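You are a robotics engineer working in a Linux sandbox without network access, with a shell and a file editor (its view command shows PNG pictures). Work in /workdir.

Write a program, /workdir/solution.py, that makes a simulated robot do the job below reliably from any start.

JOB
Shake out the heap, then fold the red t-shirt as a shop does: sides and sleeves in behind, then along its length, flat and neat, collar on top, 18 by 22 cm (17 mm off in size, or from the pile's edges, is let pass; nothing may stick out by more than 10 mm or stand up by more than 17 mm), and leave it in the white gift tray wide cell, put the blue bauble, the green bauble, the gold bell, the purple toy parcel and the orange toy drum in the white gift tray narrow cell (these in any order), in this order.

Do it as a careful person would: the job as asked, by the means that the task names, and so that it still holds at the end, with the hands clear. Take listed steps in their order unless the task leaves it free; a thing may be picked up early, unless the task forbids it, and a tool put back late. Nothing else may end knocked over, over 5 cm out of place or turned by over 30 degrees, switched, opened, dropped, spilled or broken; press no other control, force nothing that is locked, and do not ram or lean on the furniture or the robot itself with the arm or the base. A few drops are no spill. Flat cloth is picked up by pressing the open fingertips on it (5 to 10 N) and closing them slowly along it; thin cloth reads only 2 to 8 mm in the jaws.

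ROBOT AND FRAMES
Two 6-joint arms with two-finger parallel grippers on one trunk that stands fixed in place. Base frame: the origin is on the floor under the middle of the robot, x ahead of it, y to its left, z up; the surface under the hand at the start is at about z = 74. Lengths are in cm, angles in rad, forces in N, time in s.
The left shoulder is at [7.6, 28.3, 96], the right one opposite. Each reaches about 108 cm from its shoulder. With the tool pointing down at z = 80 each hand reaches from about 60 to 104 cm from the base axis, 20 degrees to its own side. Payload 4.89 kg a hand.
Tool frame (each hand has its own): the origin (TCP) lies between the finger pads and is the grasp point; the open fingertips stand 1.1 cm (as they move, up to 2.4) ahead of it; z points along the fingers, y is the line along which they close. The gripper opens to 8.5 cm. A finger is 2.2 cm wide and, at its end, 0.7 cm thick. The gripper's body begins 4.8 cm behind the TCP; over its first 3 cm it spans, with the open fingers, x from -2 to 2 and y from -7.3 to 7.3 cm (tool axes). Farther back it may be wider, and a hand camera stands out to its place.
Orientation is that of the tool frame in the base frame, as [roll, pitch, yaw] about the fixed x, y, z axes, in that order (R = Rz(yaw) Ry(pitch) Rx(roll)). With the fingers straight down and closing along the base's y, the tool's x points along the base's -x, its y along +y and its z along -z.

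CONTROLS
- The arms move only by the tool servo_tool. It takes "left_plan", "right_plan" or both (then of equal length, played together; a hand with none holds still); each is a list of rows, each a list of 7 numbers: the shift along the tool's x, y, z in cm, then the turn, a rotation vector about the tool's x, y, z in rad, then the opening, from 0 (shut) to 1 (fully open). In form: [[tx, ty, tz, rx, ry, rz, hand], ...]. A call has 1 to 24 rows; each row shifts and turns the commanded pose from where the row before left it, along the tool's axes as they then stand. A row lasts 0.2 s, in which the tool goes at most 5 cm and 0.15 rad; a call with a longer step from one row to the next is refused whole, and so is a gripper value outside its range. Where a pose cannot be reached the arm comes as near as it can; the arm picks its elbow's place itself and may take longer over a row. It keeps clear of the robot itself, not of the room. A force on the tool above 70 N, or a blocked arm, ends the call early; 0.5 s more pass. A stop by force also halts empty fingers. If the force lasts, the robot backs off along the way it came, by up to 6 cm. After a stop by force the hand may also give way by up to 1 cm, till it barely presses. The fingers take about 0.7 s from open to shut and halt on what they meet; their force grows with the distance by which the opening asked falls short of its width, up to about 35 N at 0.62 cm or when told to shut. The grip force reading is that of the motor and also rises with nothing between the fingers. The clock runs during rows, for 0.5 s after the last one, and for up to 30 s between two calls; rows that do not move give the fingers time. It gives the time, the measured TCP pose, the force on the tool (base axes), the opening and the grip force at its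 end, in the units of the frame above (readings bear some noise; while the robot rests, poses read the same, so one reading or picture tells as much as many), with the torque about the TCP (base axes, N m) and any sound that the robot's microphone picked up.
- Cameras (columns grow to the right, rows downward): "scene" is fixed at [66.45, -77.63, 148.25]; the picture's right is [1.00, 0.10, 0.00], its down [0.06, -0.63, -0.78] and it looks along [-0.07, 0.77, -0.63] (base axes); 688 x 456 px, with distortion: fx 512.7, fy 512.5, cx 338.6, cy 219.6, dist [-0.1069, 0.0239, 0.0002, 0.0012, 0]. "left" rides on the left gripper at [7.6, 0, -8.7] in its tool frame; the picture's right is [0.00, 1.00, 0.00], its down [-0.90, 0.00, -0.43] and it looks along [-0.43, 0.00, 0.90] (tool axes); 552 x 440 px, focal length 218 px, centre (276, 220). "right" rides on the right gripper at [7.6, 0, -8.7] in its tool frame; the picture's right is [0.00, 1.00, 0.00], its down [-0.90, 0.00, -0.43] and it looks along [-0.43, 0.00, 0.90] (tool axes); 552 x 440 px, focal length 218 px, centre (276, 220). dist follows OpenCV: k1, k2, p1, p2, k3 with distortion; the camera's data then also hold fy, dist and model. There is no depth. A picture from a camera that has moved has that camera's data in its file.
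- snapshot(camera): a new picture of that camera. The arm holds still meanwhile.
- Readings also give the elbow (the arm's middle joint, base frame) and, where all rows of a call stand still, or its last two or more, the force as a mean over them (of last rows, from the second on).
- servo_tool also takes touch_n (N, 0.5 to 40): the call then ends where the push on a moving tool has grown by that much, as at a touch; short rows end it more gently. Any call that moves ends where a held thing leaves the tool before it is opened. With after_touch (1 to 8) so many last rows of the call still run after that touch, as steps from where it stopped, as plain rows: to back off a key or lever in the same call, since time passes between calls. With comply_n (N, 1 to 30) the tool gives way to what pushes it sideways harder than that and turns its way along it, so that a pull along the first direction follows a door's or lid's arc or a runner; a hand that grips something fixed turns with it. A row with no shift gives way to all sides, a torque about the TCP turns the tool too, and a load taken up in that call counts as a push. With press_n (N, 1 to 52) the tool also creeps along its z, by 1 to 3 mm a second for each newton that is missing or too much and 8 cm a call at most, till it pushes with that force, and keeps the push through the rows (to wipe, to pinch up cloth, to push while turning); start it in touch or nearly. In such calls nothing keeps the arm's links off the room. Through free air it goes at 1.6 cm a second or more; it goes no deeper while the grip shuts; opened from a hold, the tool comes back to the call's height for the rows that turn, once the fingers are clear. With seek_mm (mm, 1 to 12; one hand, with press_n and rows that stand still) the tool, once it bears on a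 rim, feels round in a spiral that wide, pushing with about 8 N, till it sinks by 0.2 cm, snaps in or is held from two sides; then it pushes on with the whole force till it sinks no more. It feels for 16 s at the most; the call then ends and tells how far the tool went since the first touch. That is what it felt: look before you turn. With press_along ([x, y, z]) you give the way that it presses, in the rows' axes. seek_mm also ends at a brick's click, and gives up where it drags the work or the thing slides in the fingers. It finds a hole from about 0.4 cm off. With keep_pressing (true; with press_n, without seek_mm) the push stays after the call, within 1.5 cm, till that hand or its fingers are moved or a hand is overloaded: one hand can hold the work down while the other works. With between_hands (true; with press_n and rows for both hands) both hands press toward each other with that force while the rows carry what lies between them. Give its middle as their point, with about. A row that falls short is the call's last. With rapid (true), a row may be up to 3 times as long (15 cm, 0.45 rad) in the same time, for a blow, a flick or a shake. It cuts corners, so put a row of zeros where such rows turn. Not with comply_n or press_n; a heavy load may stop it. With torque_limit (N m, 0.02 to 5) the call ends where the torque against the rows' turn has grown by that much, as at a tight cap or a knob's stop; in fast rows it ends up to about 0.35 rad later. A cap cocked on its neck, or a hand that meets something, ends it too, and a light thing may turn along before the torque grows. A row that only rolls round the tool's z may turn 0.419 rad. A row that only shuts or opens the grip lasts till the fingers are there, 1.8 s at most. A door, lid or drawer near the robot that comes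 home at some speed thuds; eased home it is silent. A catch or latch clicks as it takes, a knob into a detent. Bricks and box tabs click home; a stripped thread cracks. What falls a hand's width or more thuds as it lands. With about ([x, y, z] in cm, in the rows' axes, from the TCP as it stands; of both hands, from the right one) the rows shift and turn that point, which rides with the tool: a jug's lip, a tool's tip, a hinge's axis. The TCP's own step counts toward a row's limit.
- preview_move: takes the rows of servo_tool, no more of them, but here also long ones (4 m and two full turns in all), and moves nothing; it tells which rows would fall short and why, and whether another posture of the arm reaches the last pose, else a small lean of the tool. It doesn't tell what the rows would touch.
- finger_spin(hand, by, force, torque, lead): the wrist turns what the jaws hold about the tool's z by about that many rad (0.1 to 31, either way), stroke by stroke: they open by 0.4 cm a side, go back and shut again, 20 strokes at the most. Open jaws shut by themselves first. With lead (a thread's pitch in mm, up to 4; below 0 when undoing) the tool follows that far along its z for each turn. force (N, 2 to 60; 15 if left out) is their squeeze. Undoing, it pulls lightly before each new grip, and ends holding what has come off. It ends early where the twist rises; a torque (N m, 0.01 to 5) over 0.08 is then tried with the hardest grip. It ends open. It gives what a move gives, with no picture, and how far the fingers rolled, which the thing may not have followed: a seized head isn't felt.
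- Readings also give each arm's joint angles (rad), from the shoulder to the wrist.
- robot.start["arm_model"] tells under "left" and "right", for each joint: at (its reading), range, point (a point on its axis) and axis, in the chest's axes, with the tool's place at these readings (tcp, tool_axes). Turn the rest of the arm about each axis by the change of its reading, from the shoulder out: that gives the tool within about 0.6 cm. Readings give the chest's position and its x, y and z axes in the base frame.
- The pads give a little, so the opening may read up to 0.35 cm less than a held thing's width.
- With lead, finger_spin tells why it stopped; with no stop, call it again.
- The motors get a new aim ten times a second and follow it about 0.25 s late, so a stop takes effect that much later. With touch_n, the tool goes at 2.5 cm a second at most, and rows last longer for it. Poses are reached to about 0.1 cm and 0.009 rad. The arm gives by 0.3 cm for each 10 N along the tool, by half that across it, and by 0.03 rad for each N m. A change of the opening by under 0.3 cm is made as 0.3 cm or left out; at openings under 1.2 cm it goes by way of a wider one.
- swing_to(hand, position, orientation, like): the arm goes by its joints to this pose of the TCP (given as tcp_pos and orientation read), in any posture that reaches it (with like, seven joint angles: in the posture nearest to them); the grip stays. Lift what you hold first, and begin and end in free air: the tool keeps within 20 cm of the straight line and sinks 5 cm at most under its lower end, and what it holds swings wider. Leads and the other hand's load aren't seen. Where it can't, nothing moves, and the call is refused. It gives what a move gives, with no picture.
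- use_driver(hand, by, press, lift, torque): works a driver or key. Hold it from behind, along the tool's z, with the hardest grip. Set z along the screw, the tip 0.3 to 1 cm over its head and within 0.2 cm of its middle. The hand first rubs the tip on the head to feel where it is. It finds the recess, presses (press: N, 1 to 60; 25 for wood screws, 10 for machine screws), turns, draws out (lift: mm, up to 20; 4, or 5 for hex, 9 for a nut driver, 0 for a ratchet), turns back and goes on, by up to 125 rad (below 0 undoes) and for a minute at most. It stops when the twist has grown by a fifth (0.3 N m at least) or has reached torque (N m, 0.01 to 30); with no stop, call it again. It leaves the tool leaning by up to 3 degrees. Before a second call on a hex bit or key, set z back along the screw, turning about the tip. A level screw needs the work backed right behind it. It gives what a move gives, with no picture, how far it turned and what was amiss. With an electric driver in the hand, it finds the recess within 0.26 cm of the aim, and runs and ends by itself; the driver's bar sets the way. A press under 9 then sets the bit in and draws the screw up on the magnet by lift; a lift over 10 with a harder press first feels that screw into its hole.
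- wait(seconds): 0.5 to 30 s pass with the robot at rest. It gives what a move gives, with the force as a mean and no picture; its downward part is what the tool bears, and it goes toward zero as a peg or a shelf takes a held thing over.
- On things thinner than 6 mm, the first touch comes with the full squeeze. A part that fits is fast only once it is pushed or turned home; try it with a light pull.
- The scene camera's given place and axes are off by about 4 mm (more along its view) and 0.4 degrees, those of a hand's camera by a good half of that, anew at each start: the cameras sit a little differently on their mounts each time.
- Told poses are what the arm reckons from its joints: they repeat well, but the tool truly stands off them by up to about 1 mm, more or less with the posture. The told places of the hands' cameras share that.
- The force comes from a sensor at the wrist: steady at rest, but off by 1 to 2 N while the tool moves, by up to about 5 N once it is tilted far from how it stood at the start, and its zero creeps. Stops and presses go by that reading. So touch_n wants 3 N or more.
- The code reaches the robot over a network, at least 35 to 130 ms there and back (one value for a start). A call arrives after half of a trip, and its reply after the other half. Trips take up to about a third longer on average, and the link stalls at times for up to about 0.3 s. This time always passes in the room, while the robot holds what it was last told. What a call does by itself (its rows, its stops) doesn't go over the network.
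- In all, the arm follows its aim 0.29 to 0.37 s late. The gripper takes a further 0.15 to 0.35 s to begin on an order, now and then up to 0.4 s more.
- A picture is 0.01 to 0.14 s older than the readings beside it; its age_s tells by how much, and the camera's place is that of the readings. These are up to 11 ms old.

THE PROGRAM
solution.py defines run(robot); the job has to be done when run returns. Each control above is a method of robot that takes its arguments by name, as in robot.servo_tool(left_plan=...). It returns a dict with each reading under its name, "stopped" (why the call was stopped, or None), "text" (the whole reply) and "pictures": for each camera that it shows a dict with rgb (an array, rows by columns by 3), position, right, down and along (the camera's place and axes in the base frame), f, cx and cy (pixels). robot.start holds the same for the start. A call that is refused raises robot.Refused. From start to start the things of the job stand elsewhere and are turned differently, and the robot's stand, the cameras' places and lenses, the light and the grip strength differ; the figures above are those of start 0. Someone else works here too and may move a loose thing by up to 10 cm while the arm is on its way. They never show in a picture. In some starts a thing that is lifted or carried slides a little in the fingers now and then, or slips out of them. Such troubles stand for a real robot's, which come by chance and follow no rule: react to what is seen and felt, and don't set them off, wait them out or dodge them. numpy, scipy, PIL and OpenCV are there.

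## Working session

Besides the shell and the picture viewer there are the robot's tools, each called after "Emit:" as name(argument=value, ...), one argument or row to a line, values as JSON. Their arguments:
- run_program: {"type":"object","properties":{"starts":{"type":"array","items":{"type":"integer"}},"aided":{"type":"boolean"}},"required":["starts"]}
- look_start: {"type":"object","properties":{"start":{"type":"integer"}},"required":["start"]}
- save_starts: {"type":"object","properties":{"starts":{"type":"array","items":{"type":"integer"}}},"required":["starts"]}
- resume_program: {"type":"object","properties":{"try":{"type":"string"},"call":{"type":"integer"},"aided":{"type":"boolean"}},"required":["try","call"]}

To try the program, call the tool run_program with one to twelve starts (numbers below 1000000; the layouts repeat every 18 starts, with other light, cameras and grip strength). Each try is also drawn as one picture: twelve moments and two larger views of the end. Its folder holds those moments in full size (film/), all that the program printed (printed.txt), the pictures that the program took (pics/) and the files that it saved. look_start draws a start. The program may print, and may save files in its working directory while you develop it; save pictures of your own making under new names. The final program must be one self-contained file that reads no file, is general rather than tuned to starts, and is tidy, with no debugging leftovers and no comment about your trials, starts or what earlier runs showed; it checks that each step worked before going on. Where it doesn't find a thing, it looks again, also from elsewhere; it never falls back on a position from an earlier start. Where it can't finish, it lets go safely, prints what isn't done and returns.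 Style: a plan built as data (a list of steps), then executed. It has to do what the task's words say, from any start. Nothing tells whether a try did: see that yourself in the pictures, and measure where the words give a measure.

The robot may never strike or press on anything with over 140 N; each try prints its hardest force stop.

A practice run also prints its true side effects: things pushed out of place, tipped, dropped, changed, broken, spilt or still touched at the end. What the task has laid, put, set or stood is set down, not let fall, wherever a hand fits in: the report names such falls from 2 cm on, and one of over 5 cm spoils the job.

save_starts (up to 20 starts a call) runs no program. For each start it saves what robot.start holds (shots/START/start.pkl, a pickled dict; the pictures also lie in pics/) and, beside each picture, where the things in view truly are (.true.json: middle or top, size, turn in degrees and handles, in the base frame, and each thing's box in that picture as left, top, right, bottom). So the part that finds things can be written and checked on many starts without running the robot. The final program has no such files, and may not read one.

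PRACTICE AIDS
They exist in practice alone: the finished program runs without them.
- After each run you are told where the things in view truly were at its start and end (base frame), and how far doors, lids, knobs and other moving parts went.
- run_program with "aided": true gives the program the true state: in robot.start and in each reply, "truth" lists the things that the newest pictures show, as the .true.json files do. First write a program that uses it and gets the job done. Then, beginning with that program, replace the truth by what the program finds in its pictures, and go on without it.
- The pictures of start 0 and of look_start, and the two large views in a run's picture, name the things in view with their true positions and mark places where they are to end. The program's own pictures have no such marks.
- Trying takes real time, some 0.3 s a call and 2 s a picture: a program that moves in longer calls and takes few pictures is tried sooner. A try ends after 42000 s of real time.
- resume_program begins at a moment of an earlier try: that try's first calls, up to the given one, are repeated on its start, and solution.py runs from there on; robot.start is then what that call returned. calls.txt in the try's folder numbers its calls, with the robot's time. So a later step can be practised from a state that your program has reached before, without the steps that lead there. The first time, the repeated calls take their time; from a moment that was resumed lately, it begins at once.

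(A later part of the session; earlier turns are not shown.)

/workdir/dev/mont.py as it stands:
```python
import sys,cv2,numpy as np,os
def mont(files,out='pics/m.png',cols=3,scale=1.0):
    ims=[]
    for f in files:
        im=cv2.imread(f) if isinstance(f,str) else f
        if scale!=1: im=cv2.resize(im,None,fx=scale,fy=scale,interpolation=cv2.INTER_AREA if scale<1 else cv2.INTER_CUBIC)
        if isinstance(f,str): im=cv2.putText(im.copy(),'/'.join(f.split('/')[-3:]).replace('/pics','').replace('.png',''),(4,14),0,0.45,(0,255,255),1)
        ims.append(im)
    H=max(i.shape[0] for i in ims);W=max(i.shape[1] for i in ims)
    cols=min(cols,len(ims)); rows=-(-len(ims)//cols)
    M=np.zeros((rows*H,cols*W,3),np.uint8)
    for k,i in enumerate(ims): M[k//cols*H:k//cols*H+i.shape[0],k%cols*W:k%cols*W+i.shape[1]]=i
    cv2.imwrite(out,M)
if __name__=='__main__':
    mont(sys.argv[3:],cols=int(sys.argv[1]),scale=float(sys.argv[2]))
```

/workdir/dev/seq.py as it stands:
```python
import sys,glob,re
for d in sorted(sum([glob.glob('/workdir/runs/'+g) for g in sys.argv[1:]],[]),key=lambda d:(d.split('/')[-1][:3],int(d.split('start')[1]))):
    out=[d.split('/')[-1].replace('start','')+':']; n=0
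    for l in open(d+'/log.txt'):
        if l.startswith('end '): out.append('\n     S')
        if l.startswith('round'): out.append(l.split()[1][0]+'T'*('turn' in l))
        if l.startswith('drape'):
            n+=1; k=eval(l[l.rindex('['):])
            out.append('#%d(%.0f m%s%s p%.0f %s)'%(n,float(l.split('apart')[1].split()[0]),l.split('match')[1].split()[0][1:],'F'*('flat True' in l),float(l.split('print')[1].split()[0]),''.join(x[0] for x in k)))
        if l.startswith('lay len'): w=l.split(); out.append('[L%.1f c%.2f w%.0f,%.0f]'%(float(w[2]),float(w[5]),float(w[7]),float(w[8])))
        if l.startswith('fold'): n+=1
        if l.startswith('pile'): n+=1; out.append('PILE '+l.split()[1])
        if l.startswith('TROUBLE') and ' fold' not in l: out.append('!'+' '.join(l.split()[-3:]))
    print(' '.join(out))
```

Emit:
run_program(
  starts=[0,1,2,4,5,8,9,11,13,14,15,17],
  aided=true,
)

```text
start 0: the program ran to its end; ended at 457 s after 223 calls; force stops 0; side effects: none; picture: runs/043_start0/film.png
truly, at the start (base frame, cm): white gift tray wide cell top [56.0, 23.6, 74.4], turned -90.0 degrees; red t-shirt middle [50.0, -19.2, 77.6], its own corners (two of the hem, then the upper outer ends) [[43.8, -19.6, 74.1], [49.0, -19.1, 74.1], [53.7, -28.8, 74.1], [45.5, -12.3, 74.1]], the middle of its top edge [56.6, -20.7, 75.0], 18% lying open; blue bauble middle [37.0, 11.4, 76.5], turned -86.0 degrees; white gift tray narrow cell top [56.0, 8.6, 74.4], turned -90.0 degrees; green bauble middle [37.4, 5.4, 76.5], turned -86.0 degrees; gold bell middle [36.7, 17.4, 75.9], turned -86.0 degrees; purple toy parcel middle [36.3, 23.4, 75.8], turned -80.0 degrees; orange toy drum middle [35.9, 29.4, 75.7], turned -86.0 degrees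; white gift tray middle [56.0, 20.5, 76.0], turned -90.0 degrees; trimmings card middle [36.7, 17.4, 74.4], turned -86.0 degrees; checked tea towel middle [89.7, 12.1, 76.9], its own corners [[81.0, 22.6, 76.1], [88.7, 21.5, 74.1], [95.7, 1.6, 74.2], [83.9, 17.1, 80.3]], 16% lying open
truly, at the end (base frame, cm): red t-shirt middle [52.6, 23.2, 76.2], its own corners (two of the hem, then the upper outer ends) [[63.3, 28.4, 75.1], [57.0, 18.9, 74.8], [58.3, 23.8, 77.3], [54.6, 18.6, 76.1]], the middle of its top edge [63.5, 22.9, 74.7], 25% lying open; blue bauble middle [37.0, 11.4, 76.5], turned -86.0 degrees; white gift tray narrow cell top [56.0, 8.6, 74.4], turned -90.0 degrees; green bauble middle [37.4, 5.4, 76.5], turned -86.0 degrees; gold bell middle [36.7, 17.4, 75.9], turned -86.0 degrees; purple toy parcel middle [36.3, 23.4, 75.8], turned -80.0 degrees; orange toy drum middle [35.9, 29.4, 75.7], turned -86.0 degrees; white gift tray middle [56.0, 20.5, 76.0], turned -90.0 degrees; trimmings card middle [36.7, 17.4, 74.4], turned -86.0 degrees; checked tea towel middle [89.7, 12.1, 76.9], its own corners [[81.0, 22.6, 76.1], [88.7, 21.5, 74.1], [95.7, 1.6, 74.2], [83.9, 17.1, 80.3]], 16% lying open; short yellow candle middle [36.0, -59.5, 75.8], turned -90.0 degrees; shirt carton middle [86.9, -27.2, 76.5], turned -101.0 degrees
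Could not fold it into the wide cell0: something sticks out by 1.3 cm.
Could not fold it into the wide cell1: the pile is 5.0 cm high with a bulge of 2.1 cm.
Not done: fold it into the wide cell0, fold it into the wide cell1.

start 1: the program ran to its end; ended at 623 s after 298 calls; force stops 0; side effects: none; picture: runs/043_start1/film.png
truly, at the start (base frame, cm): white gift tray wide cell top [56.0, 18.6, 74.4], turned -90.0 degrees; red t-shirt middle [49.0, -25.9, 77.6], its own corners (two of the hem, then the upper outer ends) [[55.2, -25.4, 74.1], [49.9, -25.9, 74.1], [45.3, -16.2, 74.1], [53.4, -32.7, 74.1]], the middle of its top edge [42.4, -24.4, 75.0], 18% lying open; blue bauble middle [35.7, 10.2, 76.5], turned -87.0 degrees; white gift tray narrow cell top [56.0, 3.6, 74.4], turned -90.0 degrees; green bauble middle [36.0, 4.2, 76.5], turned -87.0 degrees; gold bell middle [35.3, 16.1, 75.9], turned -87.0 degrees; purple toy parcel middle [34.9, 22.1, 75.8], turned -81.0 degrees; orange toy drum middle [34.6, 28.1, 75.7], turned -87.0 degrees; white gift tray middle [56.0, 15.5, 76.0], turned -90.0 degrees; trimmings card middle [35.3, 16.1, 74.4], turned -87.0 degrees; checked tea towel middle [89.7, 7.1, 76.9], its own corners [[81.0, 17.6, 76.1], [88.7, 16.5, 74.1], [95.7, -3.4, 74.2], [83.9, 12.1, 80.3]], 16% lying open
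truly, at the end (base frame, cm): white gift tray wide cell top [56.0, 18.6, 74.4], turned -90.0 degrees; red t-shirt middle [52.9, 18.9, 76.0], its own corners (two of the hem, then the upper outer ends) [[63.7, 23.0, 74.7], [64.9, 12.7, 76.2], [56.5, 22.8, 78.0], [56.3, 19.3, 75.7]], the middle of its top edge [62.6, 18.6, 75.1], 26% lying open; blue bauble middle [35.7, 10.2, 76.5], turned -87.0 degrees; white gift tray narrow cell top [56.0, 3.6, 74.4], turned -90.0 degrees; green bauble middle [36.0, 4.2, 76.5], turned -87.0 degrees; gold bell middle [35.3, 16.1, 75.9], turned -87.0 degrees; purple toy parcel middle [34.9, 22.1, 75.8], turned -81.0 degrees; orange toy drum middle [34.6, 28.1, 75.7], turned -87.0 degrees; white gift tray middle [56.0, 15.5, 76.0], turned -90.0 degrees; trimmings card middle [35.3, 16.1, 74.4], turned -87.0 degrees; checked tea towel middle [89.7, 7.1, 76.9], its own corners [[81.0, 17.6, 76.1], [88.7, 16.5, 74.1], [95.7, -3.4, 74.2], [83.9, 12.1, 80.3]], 16% lying open; short yellow candle middle [36.0, -64.5, 75.8], turned -90.0 degrees; shirt carton middle [86.3, -42.1, 76.5], turned -88.0 degrees
Could not fold it into the wide cell0: the pile measures 18.1 to 19.8 by 22.2 cm.
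Could not shake out the heap1: no red shirt in view.
Could not fold it into the wide cell1: something sticks out by 1.3 cm.
Not done: fold it into the wide cell0, fold it into the wide cell1.

start 2: the program ran to its end; ended at 534 s after 253 calls; force stops 0; side effects: none; picture: runs/043_start2/film.png
truly, at the start (base frame, cm): white gift tray wide cell top [56.0, 23.6, 74.4], turned -90.0 degrees; red t-shirt middle [50.0, -19.2, 77.6], its own corners (two of the hem, then the upper outer ends) [[43.8, -19.6, 74.1], [49.0, -19.1, 74.1], [53.7, -28.8, 74.1], [45.5, -12.3, 74.1]], the middle of its top edge [56.6, -20.7, 75.0], 18% lying open; blue bauble middle [37.3, 15.1, 76.5], turned -88.0 degrees; white gift tray narrow cell top [56.0, 8.6, 74.4], turned -90.0 degrees; green bauble middle [37.5, 9.1, 76.5], turned -88.0 degrees; gold bell middle [37.2, 21.1, 75.9], turned -88.0 degrees; purple toy parcel middle [37.0, 27.1, 75.8], turned -82.0 degrees; orange toy drum middle [36.8, 33.1, 75.7], turned -88.0 degrees; white gift tray middle [56.0, 20.5, 76.0], turned -90.0 degrees; trimmings card middle [37.2, 21.1, 74.4], turned -88.0 degrees
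truly, at the end (base frame, cm): white gift tray wide cell top [56.0, 23.6, 74.4], turned -90.0 degrees; red t-shirt middle [58.0, 23.7, 75.6], its own corners (two of the hem, then the upper outer ends) [[45.9, 16.9, 75.2], [45.4, 26.9, 76.3], [53.9, 20.5, 74.9], [56.5, 28.4, 75.8]], the middle of its top edge [48.8, 22.6, 75.7], 29% lying open; blue bauble middle [37.3, 15.1, 76.5], turned -88.0 degrees; white gift tray narrow cell top [56.0, 8.6, 74.4], turned -90.0 degrees; green bauble middle [37.5, 9.1, 76.5], turned -88.0 degrees; gold bell middle [37.2, 21.1, 75.9], turned -88.0 degrees; purple toy parcel middle [37.0, 27.1, 75.8], turned -82.0 degrees; orange toy drum middle [36.8, 33.1, 75.7], turned -88.0 degrees; white gift tray middle [56.0, 20.5, 76.0], turned -90.0 degrees; trimmings card middle [37.2, 21.1, 74.4], turned -88.0 degrees; checked tea towel middle [89.7, 12.1, 76.9], its own corners [[81.0, 22.6, 76.1], [88.7, 21.5, 74.1], [95.7, 1.6, 74.2], [83.9, 17.1, 80.3]], 16% lying open; short yellow candle middle [36.0, -59.5, 75.8], turned -90.0 degrees; shirt carton middle [87.1, -27.9, 76.5], turned -84.0 degrees
Could not fold it into the wide cell0: the pile measures 19.1 to 20.0 by 21.6 cm.
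Could not fold it into the wide cell1: the pile measures 19.5 to 20.8 by 22.6 cm.
Not done: fold it into the wide cell0, fold it into the wide cell1.

start 4: the program ran to its end; ended at 575 s after 287 calls; force stops 0; side effects: none; picture: runs/043_start4/film.png
truly, at the start (base frame, cm): white gift tray wide cell top [56.0, 18.6, 74.4], turned -90.0 degrees; red t-shirt middle [49.0, -25.9, 77.6], its own corners (two of the hem, then the upper outer ends) [[55.2, -25.4, 74.1], [49.9, -25.9, 74.1], [45.3, -16.2, 74.1], [53.4, -32.7, 74.1]], the middle of its top edge [42.4, -24.4, 75.0], 18% lying open; blue bauble middle [36.9, 12.3, 76.5], turned -89.0 degrees; white gift tray narrow cell top [56.0, 3.6, 74.4], turned -90.0 degrees; green bauble middle [37.1, 6.3, 76.5], turned -89.0 degrees; gold bell middle [36.8, 18.3, 75.9], turned -89.0 degrees; purple toy parcel middle [36.7, 24.3, 75.8], turned -83.0 degrees; orange toy drum middle [36.6, 30.3, 75.7], turned -89.0 degrees; white gift tray middle [56.0, 15.5, 76.0], turned -90.0 degrees; trimmings card middle [36.8, 18.3, 74.4], turned -89.0 degrees
truly, at the end (base frame, cm): white gift tray wide cell top [56.0, 18.6, 74.4], turned -90.0 degrees; red t-shirt middle [58.7, 18.6, 76.0], its own corners (two of the hem, then the upper outer ends) [[46.7, 14.5, 75.6], [47.2, 17.8, 76.1], [53.3, 18.7, 77.4], [57.3, 21.1, 77.7]], the middle of its top edge [48.6, 18.0, 76.9], 27% lying open; blue bauble middle [36.9, 12.3, 76.5], turned -89.0 degrees; white gift tray narrow cell top [56.0, 3.6, 74.4], turned -90.0 degrees; green bauble middle [37.1, 6.3, 76.5], turned -89.0 degrees; gold bell middle [36.8, 18.3, 75.9], turned -89.0 degrees; purple toy parcel middle [36.7,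 24.3, 75.8], turned -83.0 degrees; orange toy drum middle [36.6, 30.3, 75.7], turned -89.0 degrees; white gift tray middle [56.0, 15.5, 76.0], turned -90.0 degrees; trimmings card middle [36.8, 18.3, 74.4], turned -89.0 degrees; checked tea towel middle [89.7, 7.1, 76.9], its own corners [[81.0, 17.6, 76.1], [88.7, 16.5, 74.1], [95.7, -3.4, 74.2], [83.9, 12.1, 80.3]], 16% lying open; short yellow candle middle [36.0, -64.5, 75.8], turned -90.0 degrees; shirt carton middle [87.8, -36.0, 76.5], turned -92.0 degrees
The cloth hides the tray; going by the look just before.
Could not fold it into the wide cell0: the pile measures 18.7 to 19.6 by 21.9 cm.
Could not shake out the heap1: no red shirt in view.
Could not fold the left side in1: the fold is not straight.
Could not fold it into the wide cell1: the pile measures 18.6 to 19.8 by 21.9 cm.
Not done: fold it into the wide cell0, fold the left side in1, fold it into the wide cell1.

start 5: the program ran to its end; ended at 731 s after 345 calls; force stops 0; side effects: none; picture: runs/043_start5/film.png
truly, at the start (base frame, cm): white gift tray wide cell top [51.0, 23.6, 74.4], turned -90.0 degrees; red t-shirt middle [44.0, -20.9, 77.6], its own corners (two of the hem, then the upper outer ends) [[50.2, -20.4, 74.1], [44.9, -20.9, 74.1], [40.3, -11.2, 74.1], [48.4, -27.7, 74.1]], the middle of its top edge [37.4, -19.4, 75.0], 18% lying open; blue bauble middle [31.0, 13.6, 76.5], turned -84.0 degrees; white gift tray narrow cell top [51.0, 8.6, 74.4], turned -90.0 degrees; green bauble middle [31.6, 7.6, 76.5], turned -84.0 degrees; gold bell middle [30.4, 19.6, 75.9], turned -84.0 degrees; purple toy parcel middle [29.8, 25.5, 75.8], turned -78.0 degrees; orange toy drum middle [29.3, 31.5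, 75.7], turned -84.0 degrees; white gift tray middle [51.0, 20.5, 76.0], turned -90.0 degrees; trimmings card middle [30.4, 19.6, 74.4], turned -84.0 degrees; checked tea towel middle [84.7, 12.1, 76.9], its own corners [[76.0, 22.6, 76.1], [83.7, 21.5, 74.1], [90.7, 1.6, 74.2], [78.9, 17.1, 80.3]], 16% lying open
truly, at the end (base frame, cm): white gift tray wide cell top [51.0, 23.6, 74.4], turned -90.0 degrees; red t-shirt middle [43.0, -19.6, 74.9], its own corners (two of the hem, then the upper outer ends) [[57.8, -29.5, 74.2], [53.5, -2.4, 76.9], [35.1, -5.0, 74.1], [39.2, -35.6, 74.1]], the middle of its top edge [26.7, -21.4, 74.2], 62% lying open; blue bauble middle [31.0, 13.6, 76.5], turned -84.0 degrees; white gift tray narrow cell top [51.0, 8.6, 74.4], turned -90.0 degrees; green bauble middle [31.6, 7.6, 76.5], turned -84.0 degrees; gold bell middle [30.4, 19.6, 75.9], turned -84.0 degrees; white gift tray middle [51.0, 20.5, 76.0], turned -90.0 degrees; short yellow candle middle [31.0, -59.5, 75.8], turned -90.0 degrees; shirt carton middle [79.4, -37.1, 76.5], turned -96.0 degrees; trimmings card middle [30.4, 19.6, 74.4], turned -84.0 degrees; short red candle middle [31.0, -66.0, 75.8], turned -90.0 degrees
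The cloth hides the tray; going by the look just before.
Could not fold it into the wide cell0: the pile measures 20.0 to 20.8 by 22.1 cm.
Could not shake out the heap1: no red shirt in view.
Could not spread the shirt1: the right hand lost what it held.
Could not spread the shirt1: the right hand lost what it held.
Not done: fold it into the wide cell0, spread the shirt1, fold the left side in1, fold the right side in1, fold it into the wide cell1.

start 8: the program ran to its end; ended at 742 s after 355 calls; force stops 0; side effects: none; picture: runs/043_start8/film.png
truly, at the start (base frame, cm): white gift tray wide cell top [56.0, 23.6, 74.4], turned -90.0 degrees; red t-shirt middle [50.0, -19.2, 77.6], its own corners (two of the hem, then the upper outer ends) [[43.8, -19.6, 74.1], [49.0, -19.1, 74.1], [53.7, -28.8, 74.1], [45.5, -12.3, 74.1]], the middle of its top edge [56.6, -20.7, 75.0], 18% lying open; blue bauble middle [36.0, 20.1, 76.5], turned -85.0 degrees; white gift tray narrow cell top [56.0, 8.6, 74.4], turned -90.0 degrees; green bauble middle [36.5, 14.1, 76.5], turned -85.0 degrees; gold bell middle [35.5, 26.1, 75.9], turned -85.0 degrees; purple toy parcel middle [34.9, 32.0, 75.8], turned -79.0 degrees; orange toy drum middle [34.4, 38.0, 75.7], turned -85.0 degrees; white gift tray middle [56.0, 20.5, 76.0], turned -90.0 degrees
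truly, at the end (base frame, cm): white gift tray wide cell top [56.0, 23.6, 74.4], turned -90.0 degrees; red t-shirt middle [52.8, 23.7, 75.9], its own corners (two of the hem, then the upper outer ends) [[62.8, 28.9, 74.6], [63.9, 20.3, 75.7], [56.5, 27.1, 77.9], [55.8, 19.9, 76.6]], the middle of its top edge [63.4, 21.6, 75.6], 26% lying open; blue bauble middle [36.0, 20.1, 76.5], turned -85.0 degrees; white gift tray narrow cell top [56.0, 8.6, 74.4], turned -90.0 degrees; green bauble middle [36.5, 14.1, 76.5], turned -85.0 degrees; gold bell middle [35.5, 26.1, 75.9], turned -85.0 degrees; purple toy parcel middle [34.9, 32.0, 75.8], turned -79.0 degrees; orange toy drum middle [34.4, 38.0, 75.7], turned -85.0 degrees; white gift tray middle [56.0, 20.5, 76.0], turned -90.0 degrees; trimmings card middle [35.5, 26.1, 74.4], turned -85.0 degrees; checked tea towel middle [89.7, 12.1, 76.9], its own corners [[81.0, 22.6, 76.1], [88.7, 21.5, 74.1], [95.7, 1.6, 74.2], [83.9, 17.1, 80.3]], 16% lying open; short yellow candle middle [36.0, -59.5, 75.8], turned -90.0 degrees; shirt carton middle [84.8, -31.9, 76.5], turned -59.0 degrees
The cloth hides the tray; going by the look just before.
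Could not fold it into the wide cell0: the pile measures 19.6 to 22.1 by 20.7 cm.
Could not shake out the heap1: the left hand lost what it held.
Could not fold the left side in1: the fold is not straight.
Could not fold the right side in1: the strip is 15.5 to 18.1 cm wide.
The cloth hides the tray; going by the look just before.
Could not fold it into the wide cell1: the pile measures 18.0 to 19.9 by 22.1 cm.
Not done: fold it into the wide cell0, fold the left side in1, fold the right side in1, fold it into the wide cell1.

start 9: the program ran to its end; ended at 649 s after 311 calls; force stops 0; side effects: none; picture: runs/043_start9/film.png
truly, at the start (base frame, cm): white gift tray wide cell top [56.0, 23.6, 74.4], turned -90.0 degrees; red t-shirt middle [49.0, -20.8, 77.6], its own corners (two of the hem, then the upper outer ends) [[55.2, -20.4, 74.1], [49.9, -20.9, 74.1], [45.3, -11.2, 74.1], [53.5, -27.7, 74.1]], the middle of its top edge [42.4, -19.3, 75.0], 18% lying open; blue bauble middle [37.2, 13.6, 76.5], turned -88.0 degrees; white gift tray narrow cell top [56.0, 8.6, 74.4], turned -90.0 degrees; green bauble middle [37.4, 7.6, 76.5], turned -88.0 degrees; gold bell middle [37.0, 19.5, 75.9], turned -88.0 degrees; purple toy parcel middle [36.8, 25.5, 75.8], turned -82.0 degrees; orange toy drum middle [36.5, 31.5, 75.7], turned -88.0 degrees; white gift tray middle [56.0, 20.5, 76.0], turned -90.0 degrees; trimmings card middle [37.0, 19.5, 74.4], turned -88.0 degrees; checked tea towel middle [89.7, 12.1, 76.9], its own corners [[81.0, 22.6, 76.1], [88.7, 21.6, 74.1], [95.7, 1.6, 74.2], [83.9, 17.2, 80.3]], 16% lying open
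truly, at the end (base frame, cm): white gift tray wide cell top [56.0, 23.6, 74.4], turned -90.0 degrees; red t-shirt middle [53.9, 23.4, 75.8], its own corners (two of the hem, then the upper outer ends) [[66.2, 27.4, 75.6], [64.6, 23.0, 75.4], [58.2, 28.2, 76.3], [55.5, 19.9, 75.8]], the middle of its top edge [63.7, 22.8, 77.0], 27% lying open; blue bauble middle [37.2, 13.6, 76.5], turned -88.0 degrees; white gift tray narrow cell top [56.0, 8.6, 74.4], turned -90.0 degrees; green bauble middle [37.4, 7.6, 76.5], turned -88.0 degrees; gold bell middle [37.0, 19.5, 75.9], turned -88.0 degrees; purple toy parcel middle [36.8, 25.5, 75.8], turned -82.0 degrees; orange toy drum middle [36.5, 31.5, 75.7], turned -88.0 degrees; white gift tray middle [56.0, 20.5, 76.0], turned -90.0 degrees; trimmings card middle [37.0, 19.5, 74.4], turned -88.0 degrees; checked tea towel middle [89.7, 12.1, 76.9], its own corners [[81.0, 22.6, 76.1], [88.7, 21.6, 74.1], [95.7, 1.6, 74.2], [83.9, 17.2, 80.3]], 16% lying open; short yellow candle middle [36.0, -59.5, 75.8], turned -90.0 degrees; shirt carton middle [87.9, -35.5, 76.5], turned -88.0 degrees
Could not fold it into the wide cell0: the pile is 4.0 cm high with a bulge of 1.5 cm.
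Not done: fold it into the wide cell0.

start 11: the program ran to its end; ended at 804 s after 373 calls; force stops 0; side effects: none; picture: runs/043_start11/film.png
truly, at the start (base frame, cm): white gift tray wide cell top [51.0, 8.6, 74.4], turned -90.0 degrees; red t-shirt middle [44.0, -35.8, 77.6], its own corners (two of the hem, then the upper outer ends) [[50.2, -35.4, 74.1], [44.9, -35.9, 74.1], [40.3, -26.2, 74.1], [48.5, -42.7, 74.1]], the middle of its top edge [37.4, -34.3, 75.0], 18% lying open; blue bauble middle [31.2, -3.8, 76.5], turned -94.0 degrees; white gift tray narrow cell top [51.0, -6.4, 74.4], turned -90.0 degrees; green bauble middle [30.8, -9.8, 76.5], turned -94.0 degrees; gold bell middle [31.6, 2.2, 75.9], turned -94.0 degrees; purple toy parcel middle [32.0, 8.2, 75.8], turned -88.0 degrees; orange toy drum middle [32.3, 14.2, 75.7], turned -94.0 degrees; white gift tray middle [51.0, 5.5, 76.0], turned -90.0 degrees; checked tea towel middle [84.7, -2.9, 76.9], its own corners [[76.0, 7.6, 76.1], [83.7, 6.6, 74.1], [90.7, -13.4, 74.2], [78.9, 2.2, 80.3]], 16% lying open; shirt carton middle [81.3, -44.5, 76.5], turned -100.0 degrees; trimmings card middle [31.6, 2.2, 74.4], turned -94.0 degrees
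truly, at the end (base frame, cm): white gift tray wide cell top [51.0, 8.6, 74.4], turned -90.0 degrees; red t-shirt middle [53.2, 9.0, 76.1], its own corners (two of the hem, then the upper outer ends) [[42.8, 10.3, 76.6], [43.4, 14.7, 75.4], [49.3, 5.6, 76.1], [49.4, 11.8, 77.8]], the middle of its top edge [42.5, 9.4, 76.9], 26% lying open; blue bauble middle [31.2, -3.8, 76.5], turned -94.0 degrees; white gift tray narrow cell top [51.0, -6.4, 74.4], turned -90.0 degrees; green bauble middle [30.8, -9.8, 76.5], turned -94.0 degrees; gold bell middle [31.6, 2.2, 75.9], turned -94.0 degrees; purple toy parcel middle [32.0, 8.2, 75.8], turned -88.0 degrees; orange toy drum middle [32.3, 14.2, 75.7], turned -94.0 degrees; white gift tray middle [51.0, 5.5, 76.0], turned -90.0 degrees; trimmings card middle [31.6, 2.2, 74.4], turned -94.0 degrees; checked tea towel middle [84.7, -2.9, 76.9], its own corners [[76.0, 7.6, 76.1], [83.7, 6.6, 74.1], [90.7, -13.4, 74.2], [78.9, 2.2, 80.3]], 16% lying open; short yellow candle middle [31.0, -74.5, 75.8], turned -90.0 degrees; shirt carton middle [81.5, -44.5, 76.5], turned -100.0 degrees
Could not fold it into the wide cell0: the pile measures 18.8 to 20.4 by 22.1 cm.
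Could not shake out the heap1: no red shirt in view.
Could not spread the shirt1: the left hand lost what it held.
Could not fold it into the wide cell1: the pile is 5.0 cm high with a bulge of 1.8 cm.
Not done: fold it into the wide cell0, fold it into the wide cell1.

start 13: the program ran to its end; ended at 824 s after 379 calls; force stops 0; side effects: none; picture: runs/043_start13/film.png
truly, at the start (base frame, cm): white gift tray wide cell top [66.0, 8.6, 74.4], turned -90.0 degrees; red t-shirt middle [59.0, -35.9, 77.6], its own corners (two of the hem, then the upper outer ends) [[65.2, -35.4, 74.1], [59.9, -35.9, 74.1], [55.3, -26.2, 74.1], [63.4, -42.7, 74.1]], the middle of its top edge [52.4, -34.4, 75.0], 18% lying open; blue bauble middle [47.4, 3.2, 76.5], turned -91.0 degrees; white gift tray narrow cell top [66.0, -6.4, 74.4], turned -90.0 degrees; green bauble middle [47.3, -2.8, 76.5], turned -91.0 degrees; gold bell middle [47.5, 9.2, 75.9], turned -91.0 degrees; purple toy parcel middle [47.6, 15.2, 75.8], turned -85.0 degrees; orange toy drum middle [47.6, 21.2, 75.7], turned -91.0 degrees; trimmings card middle [47.5, 9.2, 74.4], turned -91.0 degrees; white gift tray middle [66.0, 5.5, 76.0], turned -90.0 degrees
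truly, at the end (base frame, cm): white gift tray wide cell top [66.0, 8.6, 74.4], turned -90.0 degrees; red t-shirt middle [69.1, 8.7, 76.2], its own corners (two of the hem, then the upper outer ends) [[57.0, 4.5, 75.2], [57.7, 11.0, 75.6], [65.4, 4.4, 76.4], [67.9, 12.3, 76.1]], the middle of its top edge [59.8, 10.1, 77.4], 24% lying open; blue bauble middle [47.4, 3.2, 76.5], turned -91.0 degrees; white gift tray narrow cell top [66.0, -6.4, 74.4], turned -90.0 degrees; green bauble middle [47.3, -2.8, 76.5], turned -91.0 degrees; gold bell middle [47.5, 9.2, 75.9], turned -91.0 degrees; purple toy parcel middle [47.6, 15.2, 75.8], turned -85.0 degrees; orange toy drum middle [47.6, 21.2, 75.7], turned -91.0 degrees; white gift tray middle [66.0, 5.5, 76.0], turned -90.0 degrees; trimmings card middle [47.5, 9.2, 74.4], turned -91.0 degrees; checked tea towel middle [99.7, -2.9, 76.9], its own corners [[91.0, 7.5, 76.1], [98.7, 6.5, 74.1], [105.7, -13.5, 74.2], [93.9, 2.1, 80.3]], 16% lying open; short yellow candle middle [46.0, -74.5, 75.8], turned -90.0 degrees; shirt carton middle [95.3, -44.0, 76.5], turned -77.0 degrees; short red candle middle [46.0, -81.0, 75.8], turned -90.0 degrees
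Could not fold it into the wide cell0: the pile measures 19.5 to 20.0 by 22.0 cm.
Could not shake out the heap1: its sleeves do not come free.
Could not fold it into the wide cell1: the pile measures 16.4 to 17.6 by 21.1 cm.
Not done: fold it into the wide cell0, fold it into the wide cell1.

start 14: the program ran to its end; ended at 604 s after 281 calls; force stops 0; side effects: none; picture: runs/043_start14/film.png
truly, at the start (base frame, cm): white gift tray wide cell top [61.0, 18.6, 74.4], turned -90.0 degrees; red t-shirt middle [55.0, -24.2, 77.6], its own corners (two of the hem, then the upper outer ends) [[48.8, -24.6, 74.1], [54.0, -24.1, 74.1], [58.7, -33.8, 74.1], [50.5, -17.3, 74.1]], the middle of its top edge [61.6, -25.7, 75.0], 18% lying open; blue bauble middle [40.3, 13.4, 76.5], turned -95.0 degrees; white gift tray narrow cell top [61.0, 3.6, 74.4], turned -90.0 degrees; green bauble middle [39.8, 7.5, 76.5], turned -95.0 degrees; gold bell middle [40.8, 19.4, 75.9], turned -95.0 degrees; purple toy parcel middle [41.3, 25.4, 75.8], turned -89.0 degrees; orange toy drum middle [41.9, 31.4, 75.7], turned -95.0 degrees; trimmings card middle [40.8, 19.4, 74.4], turned -95.0 degrees; white gift tray middle [61.0, 15.5, 76.0], turned -90.0 degrees
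truly, at the end (base frame, cm): white gift tray wide cell top [61.0, 18.6, 74.4], turned -90.0 degrees; red t-shirt middle [63.7, 19.4, 75.7], its own corners (two of the hem, then the upper outer ends) [[51.0, 14.6, 75.8], [50.8, 24.8, 75.7], [61.4, 17.7, 75.4], [61.8, 23.7, 76.9]], the middle of its top edge [54.4, 20.7, 77.1], 28% lying open; blue bauble middle [40.3, 13.4, 76.5], turned -95.0 degrees; white gift tray narrow cell top [61.0, 3.6, 74.4], turned -90.0 degrees; green bauble middle [39.8, 7.5, 76.5], turned -95.0 degrees; gold bell middle [40.8, 19.4, 75.9], turned -95.0 degrees; purple toy parcel middle [41.3, 25.4, 75.8], turned -89.0 degrees; orange toy drum middle [41.9, 31.4, 75.7], turned -95.0 degrees; white gift tray middle [61.0, 15.5, 76.0], turned -90.0 degrees; trimmings card middle [40.8, 19.4, 74.4], turned -95.0 degrees; checked tea towel middle [94.7, 7.1, 76.9], its own corners [[86.0, 17.5, 76.1], [93.7, 16.5, 74.1], [100.7, -3.5, 74.2], [88.9, 12.1, 80.3]], 16% lying open; shirt carton middle [88.2, -37.7, 76.5], turned -96.0 degrees; short yellow candle middle [41.0, -64.5, 75.8], turned -90.0 degrees
The cloth hides the tray; going by the look just before.
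Could not fold it into the wide cell0: something sticks out by 1.0 cm.
Could not fold it into the wide cell1: something sticks out by 1.1 cm.
Not done: fold it into the wide cell0, fold it into the wide cell1.

start 15: the program ran to its end; ended at 809 s after 389 calls; force stops 0; side effects: none; picture: runs/043_start15/film.png
truly, at the start (base frame, cm): white gift tray wide cell top [51.0, 8.6, 74.4], turned -90.0 degrees; red t-shirt middle [44.0, -35.8, 77.6], its own corners (two of the hem, then the upper outer ends) [[50.2, -35.4, 74.1], [44.9, -35.9, 74.1], [40.3, -26.2, 74.1], [48.5, -42.7, 74.1]], the middle of its top edge [37.4, -34.3, 75.0], 18% lying open; blue bauble middle [30.2, -2.4, 76.5], turned -95.0 degrees; white gift tray narrow cell top [51.0, -6.4, 74.4], turned -90.0 degrees; green bauble middle [29.6, -8.4, 76.5], turned -95.0 degrees; gold bell middle [30.7, 3.5, 75.9], turned -95.0 degrees; purple toy parcel middle [31.3, 9.5, 75.8], turned -89.0 degrees; orange toy drum middle [31.8, 15.5, 75.7], turned -95.0 degrees; white gift tray middle [51.0, 5.5, 76.0], turned -90.0 degrees; checked tea towel middle [84.7, -2.9, 76.9], its own corners [[76.0, 7.6, 76.1], [83.7, 6.6, 74.1], [90.7, -13.4, 74.2], [78.9, 2.2, 80.3]], 16% lying open; trimmings card middle [30.7, 3.5, 74.4], turned -95.0 degrees; shirt carton middle [78.5, -49.3, 76.5], turned -91.0 degrees
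truly, at the end (base frame, cm): white gift tray wide cell top [51.0, 8.7, 74.4], turned -90.0 degrees; red t-shirt middle [48.8, 9.2, 75.8], its own corners (two of the hem, then the upper outer ends) [[60.8, 14.1, 75.1], [60.8, 6.0, 76.5], [51.5, 9.3, 76.8], [51.0, 8.7, 75.6]], the middle of its top edge [58.3, 10.3, 78.2], 26% lying open; blue bauble middle [30.2, -2.4, 76.5], turned -95.0 degrees; white gift tray narrow cell top [51.0, -6.4, 74.4], turned -90.0 degrees; green bauble middle [29.6, -8.4, 76.5], turned -95.0 degrees; gold bell middle [30.7, 3.5, 75.9], turned -95.0 degrees; purple toy parcel middle [31.3, 9.5, 75.8], turned -89.0 degrees; orange toy drum middle [31.8, 15.5, 75.7], turned -95.0 degrees; white gift tray middle [51.0, 5.5, 76.0], turned -90.0 degrees; trimmings card middle [30.7, 3.5, 74.4], turned -95.0 degrees; checked tea towel middle [84.7, -2.9, 76.9], its own corners [[76.0, 7.6, 76.1], [83.7, 6.6, 74.1], [90.7, -13.4, 74.2], [78.9, 2.2, 80.3]], 16% lying open; shirt carton middle [78.5, -49.3, 76.5], turned -91.0 degrees; short yellow candle middle [31.0, -74.5, 75.8], turned -90.0 degrees
Could not spread the shirt0: the left hand lost what it held.
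Could not fold it into the wide cell0: something sticks out by 1.0 cm.
Could not fold it into the wide cell1: the pile is 4.5 cm high with a bulge of 1.6 cm.
Not done: fold it into the wide cell0, fold it into the wide cell1.

start 17: the program ran to its end; ended at 749 s after 347 calls; force stops 0; side effects: none; picture: runs/043_start17/film.png
truly, at the start (base frame, cm): white gift tray wide cell top [66.0, 13.6, 74.4], turned -90.0 degrees; red t-shirt middle [60.0, -29.2, 77.6], its own corners (two of the hem, then the upper outer ends) [[53.8, -29.6, 74.1], [59.0, -29.2, 74.1], [63.7, -38.8, 74.1], [55.5, -22.4, 74.1]], the middle of its top edge [66.6, -30.7, 75.0], 18% lying open; blue bauble middle [45.8, 1.7, 76.5], turned -94.0 degrees; white gift tray narrow cell top [66.0, -1.4, 74.4], turned -90.0 degrees; green bauble middle [45.5, -4.3, 76.5], turned -94.0 degrees; gold bell middle [46.2, 7.7, 75.9], turned -94.0 degrees; purple toy parcel middle [46.6, 13.6, 75.8], turned -88.0 degrees; orange toy drum middle [47.0, 19.6, 75.7], turned -94.0 degrees; white gift tray middle [66.0, 10.5, 76.0], turned -90.0 degrees; trimmings card middle [46.2, 7.7, 74.4], turned -94.0 degrees
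truly, at the end (base frame, cm): white gift tray wide cell top [66.0, 13.6, 74.4], turned -90.0 degrees; red t-shirt middle [63.8, 13.1, 75.7], its own corners (two of the hem, then the upper outer ends) [[76.9, 17.8, 75.1], [76.0, 8.1, 76.1], [66.0, 19.4, 75.9], [64.7, 8.3, 76.1]], the middle of its top edge [73.4, 12.9, 76.2], 27% lying open; blue bauble middle [45.8, 1.7, 76.5], turned -94.0 degrees; white gift tray narrow cell top [66.0, -1.4, 74.4], turned -90.0 degrees; green bauble middle [45.5, -4.3, 76.5], turned -94.0 degrees; gold bell middle [46.2, 7.7, 75.9], turned -94.0 degrees; purple toy parcel middle [46.6, 13.6, 75.8], turned -88.0 degrees; orange toy drum middle [47.0, 19.6, 75.7], turned -94.0 degrees; white gift tray middle [66.0, 10.5, 76.0], turned -90.0 degrees; trimmings card middle [46.2, 7.7, 74.4], turned -94.0 degrees; checked tea towel middle [99.7, 2.1, 76.9], its own corners [[91.0, 12.5, 76.1], [98.7, 11.5, 74.1], [105.7, -8.5, 74.2], [93.9, 7.1, 80.3]], 16% lying open; shirt carton middle [94.9, -44.4, 76.5], turned -71.0 degrees; short yellow candle middle [46.0, -69.5, 75.8], turned -90.0 degrees
Could not spread the shirt0: the left hand lost what it held.
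Could not fold it into the wide cell0: something sticks out by 1.0 cm.
Not done: fold it into the wide cell0.
```

```bash
cd /workdir; python3 dev/tab2.py '043_*' | sort -k2,2 -k4,4; python3 dev/seq.py '043_*' | tr -d '\n' | sed 's/043_/\n043_/g; s/  */ /g'; echo; python3 dev/mont.py 12 0.55 $(for s in 0 1 2 4 5 8 9 11 13 14 15 17; do ls runs/043_start$s/pile_*.png; done)
```

```text
043_0   0.2 [18.0,17.7] 4.3                  | 17.9 17.7 17.3 n 9.3 7.9 t2.5 | L22.5 W19.5 U18.3 18.5 18.6 17.3 h4.0(3.9) b1.1 j 0.6 0.6 1.3 -1
043_8   0.2 [18.0,17.7] 4.3                  | 17.8 15.5 18.1 n 9.4 7.9 t3.8 | L22.1 W19.9 U18.0 19.3 18.0 15.7 h4.4(4.5) b1.6 j 0.4 1.5 0.9 -1
043_9   0.2 [18.0,17.7] 4.3                  | 17.9 17.5 17.4 n 9.1 8.5 t3.0 | L21.5 W19.3 U18.2 19.2 18.2 16.9 h4.0(3.9) b1.5 j 0.3 0.8 0.7 -1
043_2   0.2 [18.0,17.7] 5.3                  | 17.9 17.7 17.3 n 8.8 9.0 t2.2 | L22.6 W20.8 U19.5 19.2 20.0 17.7 h3.1(3.8) b0.8 j 0.7 0.6 0.4 +1
043_4   0.2 [18.0,17.7] 5.3                  | 18.3 17.9 18.4 n 8.8 9.1 t2.6 | L21.9 W19.6 U18.7 18.8 18.9 17.2 h3.6(3.8) b0.9 j 0.4 0.5 1.0 -1
043_0   0.28 [18.4,18.1] 4.3                 | 18.7 17.3 17.9 n 8.9 9.2 t3.8 | L21.1 W18.2 U17.8 17.4 17.9 17.9 h5.0(5.2) b2.1 j 0.2 0.2 0.6 -1
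043_1   0.28 [18.4,18.1] 4.3                 | 18.4 18.2 18.1 n 9.2 9.1 t2.3 | L22.2 W19.8 U18.1 19.5 18.0 17.4 h3.8(3.9) b1.4 j 0.7 1.0 1.3 -1
043_9   0.28 [18.4,18.1] 4.3                 | 18.5 17.7 17.3 n 9.8 8.2 t2.4 | L22.6 W19.1 U18.0 16.6 18.4 17.6 h3.9(3.8) b1.2 j 0.3 0.8 0.9 -1
043_4   0.28 [18.4,18.1] 5.3                 | 18.9 17.8 17.4 n 9.1 9.4 t3.4 | L21.9 W19.8 U18.6 16.9 19.4 17.6 h4.2(4.3) b1.2 j 0.9 0.3 0.7 +1
043_5   0.28 [18.4,18.1] 5.3                 | 19.4 18.6 18.7 n 9.4 9.2 t2.3 | L22.1 W20.8 U20.0 20.1 20.3 19.2 h4.2(4.9) b1.6 j 0.4 0.4 0.6 -1
043_1   0.36 [18.7,18.4] 4.3                 | 19.0 17.2 17.9 n 8.8 9.2 t3.3 | L21.7 W19.3 U18.5 18.9 18.7 17.0 h4.7(4.8) b2.1 j 0.4 0.4 1.3 -1
043_2   0.36 [18.7,18.4] 4.3                 | 19.1 18.1 18.7 n 9.4 9.1 t2.5 | L21.6 W20.0 U19.1 19.8 18.8 18.4 h4.3(4.3) b1.5 j 0.3 0.6 0.9 -1
043_8   0.36 [18.7,18.4] 5.3                 | 19.6 18.7 18.4 n 9.3 9.5 t3.2 | L20.7 W22.1 U19.6 21.8 19.6 18.3 h4.3(4.5) b1.4 j 1.4 1.1 1.0 -1
043_17  0.2 [18.0,17.7] 4.3                  | 17.5 17.5 17.2 n 8.9 8.9 t2.2 | L22.3 W18.6 U18.1 17.4 18.3 17.4 h3.0(3.3) b0.6 j 0.2 0.3 0.4 -1
043_13  0.2 [18.0,17.7] 5.3                  | 18.4 17.5 17.1 n 8.1 9.2 t3.4 | L21.1 W17.6 U16.4 16.0 16.1 16.3 h4.4(4.4) b1.2 j 1.0 0.2 0.3 +1
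043_14  0.2 [18.0,17.7] 5.3                  | 18.5 17.7 18.0 n 8.6 9.1 t2.3 | L21.4 W18.3 U17.7 17.9 17.8 17.0 h3.7(3.7) b1.2 j 0.4 0.2 1.0 -1
043_11  0.28 [18.4,18.1] 4.3                 | 17.9 17.9 17.9 n 9.7 9.1 t2.6 | L22.1 W20.4 U18.8 19.9 19.0 18.0 h3.8(3.8) b1.1 j 1.3 0.3 0.9 -1
043_14  0.28 [18.4,18.1] 5.3                 | 18.6 18.1 18.7 n 8.8 9.7 t2.4 | L22.4 W19.1 U18.3 16.1 18.5 17.5 h3.6(3.6) b1.1 j 0.5 0.3 1.1 +1
043_15  0.28 [18.4,18.1] 5.3                 | 18.3 18.5 17.9 n 9.2 9.2 t3.0 | L22.3 W19.3 U18.6 19.1 18.4 18.1 h3.9(4.4) b0.9 j 0.4 0.3 1.0 -1
043_11  0.36 [18.7,18.4] 4.3                 | 18.4 17.4 17.9 n 9.2 8.7 t3.0 | L21.3 W19.2 U18.2 18.7 18.4 17.1 h5.0(5.0) b1.8 j 0.8 0.2 0.5 +1
043_13  0.36 [18.7,18.4] 4.3                 | 19.2 19.3 18.2 n 9.4 9.6 t2.8 | L22.0 W20.0 U19.5 19.3 19.7 18.8 h4.1(4.1) b1.5 j 0.2 0.3 1.3 -1
043_15  0.36 [18.7,18.4] 5.3                 | 18.7 18.5 18.9 n 9.3 9.5 t2.9 | L21.8 W18.5 U17.9 16.1 17.9 18.1 h4.5(4.9) b1.6 j 0.2 0.4 0.9 -1
043_17  0.36 [18.7,18.4] 5.3                 | 18.9 18.9 18.6 n 9.8 9.1 t2.2 | L22.3 W18.7 U18.4 18.1 18.3 18.4 h4.2(4.5) b1.4 j 0.2 0.1 1.0 -1

043_0: S #1(46 m.96 p0 hs) h #2(30 m.94F p66 hs) [L42.7 c0.18 w32,32] PILE t=191 S #6(49 m.95 p0 s) s #7(35 m.95F p0 hs) sT #8(45 m.96 p12 hs) h #9(30 m.93F p66 hs) [L42.7 c0.23 w32,32] PILE t=454
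043_1: S #1(44 m.95 p0 s) s #2(45 m.97 p0 hs) sT #3(45 m.94 p12 hs) h #4(30 m.95F p66 hs) [L42.0 c0.17 w32,32] PILE t=259 !shirt in view S #8(40 m.9 p0 ) S #9(49 m.95 p0 s) s #10(45 m.97 p0 hs) sT #11(45 m.96 p6 hs) h #12(30 m.95F p67 hs) [L42.8 c0.06 w32,32] PILE t=621
043_2: S #1(48 m.94 p0 hs) s #2(44 m.96 p4 hs) h #3(30 m.94F p67 hs) [L42.1 c0.12 w32,32] PILE t=228 S #7(23 m.67 p0 h) S #8(49 m.96 p66 s) s #9(45 m.94 p59 hs) h #10(30 m.93F p66 hs) [L42.5 c0.11 w32,31] PILE t=532
043_4: S #1(43 m.93 p0 s) s #2(45 m.96 p0 hs) sT #3(45 m.94 p14 hs) h #4(30 m.95F p67 hs) [L42.3 c0.11 w32,32] PILE t=253 !shirt in view S #8(48 m.96 p30 h) S #9(49 m.92 p3 s) s #10(43 m.91 p58 hs) h #11(27 m.93F p65 hs) [L41.6 c0.15 w31,32] PILE t=573
043_5: S #1(44 m.95 p0 s) s #2(45 m.96 p0 hs) sT #3(45 m.93 p17 hs) h #4(30 m.92F p68 hs) [L42.8 c0.28 w32,31] s #5(42 m.96 p67 hs) h #6(30 m.95F p70 hs) [L42.7 c0.15 w32,32] PILE t=330 !shirt in view S #10(43 m.75 p0 ) S #11(46 m.91 p0 ) S #12(48 m.93 p19 s) s #13(44 m.96 p69 hs) h !what it held S #14(49 m.94 p70 s) s #15(45 m.97 p65 hs) h !what it held
043_8: S #1(48 m.95 p0 s) s #2(45 m.97 p0 hs) sT #3(45 m.96 p21 hs) h #4(30 m.93F p71 hs) [L42.0 c0.20 w31,31] s #5(41 m.95 p58 hs) h #6(30 m.95F p70 hs) [L41.1 c0.11 w32,32] PILE t=313 S #10(46 m.87 p31 s) S !what it held S #11(32 m.8 p18 ) S #12(49 m.94 p0 s) s #13(34 m.85 p0 hs) sT #14(41 m.92 p33 hs) h #15(30 m.92F p69 hs) [L41.5 c0.40 w32,31] PILE t=740
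043_9: S #1(43 m.94 p0 s) s #2(45 m.97 p0 hs) sT #3(45 m.93 p13 hs) h #4(30 m.95F p68 hs) [L42.2 c0.11 w32,32] PILE t=263 S #8(25 m.59 p0 ) S #9(30 m.78 p63 s) S #10(49 m.95 p0 s) s #11(45 m.97 p0 hs) sT #12(45 m.96 p3 hs) h #13(30 m.95F p69 hs) [L42.4 c0.11 w32,32] PILE t=646
043_11: S #1(43 m.94 p0 s) s #2(45 m.97 p0 hs) sT #3(45 m.96 p0 hs) h #4(30 m.96F p70 hs) [L43.0 c0.18 w32,32] PILE t=276 !shirt in view S #8(47 m.94 p62 s) s !what it held S #9(38 m.88 p0 hs) S #10(48 m.89 p43 ) S #11(36 m.68 p1 ) S #12(47 m.92 p55 s) s #13(35 m.92 p64 hs) h #14(30 m.92F p67 hs) [L42.4 c0.25 w32,32] PILE t=801
043_13: S #1(42 m.95 p0 s) s #2(45 m.97 p0 hs) sT #3(45 m.96 p30 hs) h #4(30 m.92F p70 hs) [L43.5 c0.18 w32,33] PILE t=280 S #8(48 m.87 p48 hs) S #9(42 m.79 p0 ) S #10(49 m.87 p53 ) S #11(38 m.85 p17 hs) !not come free S #12(40 m.87 p33 h) S #13(49 m.92 p3 s) s #14(37 m.9 p55 hs) h #15(30 m.95F p69 hs) [L42.1 c0.18 w32,32] PILE t=822
043_14: S #1(49 m.94 p1 hs) s #2(44 m.96 p4 hs) h #3(30 m.93F p67 hs) [L43.5 c0.10 w32,32] PILE t=239 S #7(25 m.63 p35 ) S #8(33 m.7 p25 ) S #9(49 m.96 p3 s) s #10(45 m.95 p68 hs) h #11(30 m.94F p68 hs) [L41.8 c0.10 w32,32] PILE t=601
043_15: S #1(43 m.95 p0 s) s #2(45 m.97 p0 hs) sT !what it held S #3(42 m.92 p0 s) s #4(45 m.96 p0 hs) sT #5(44 m.93 p15 hs) h #6(30 m.94F p66 hs) [L42.9 c0.20 w32,32] PILE t=390 S #10(29 m.68 p19 ) S #11(35 m.76 p15 ) S #12(32 m.62 p0 ) S #13(45 m.94 p3 hs) s #14(43 m.95 p6 hs) h #15(30 m.93F p65 hs) [L42.8 c0.14 w32,32] PILE t=806
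043_17: S #1(49 m.95 p0 s) s #2(45 m.97 p0 hs) sT #3(45 m.92 p4 hs) h !what it held S #4(37 m.83 p22 ) S #5(46 m.94 p4 hs) s #6(45 m.96 p14 hs) h #7(30 m.94F p67 hs) [L41.9 c0.09 w32,32] PILE t=427 S #11(42 m.94 p0 s) s #12(45 m.94 p0 hs) h #13(30 m.94F p0 hs) sT #14(40 m.96 p30 hs) h #15(30 m.92F p65 hs) [L41.8 c0.21 w32,32] PILE t=746
```

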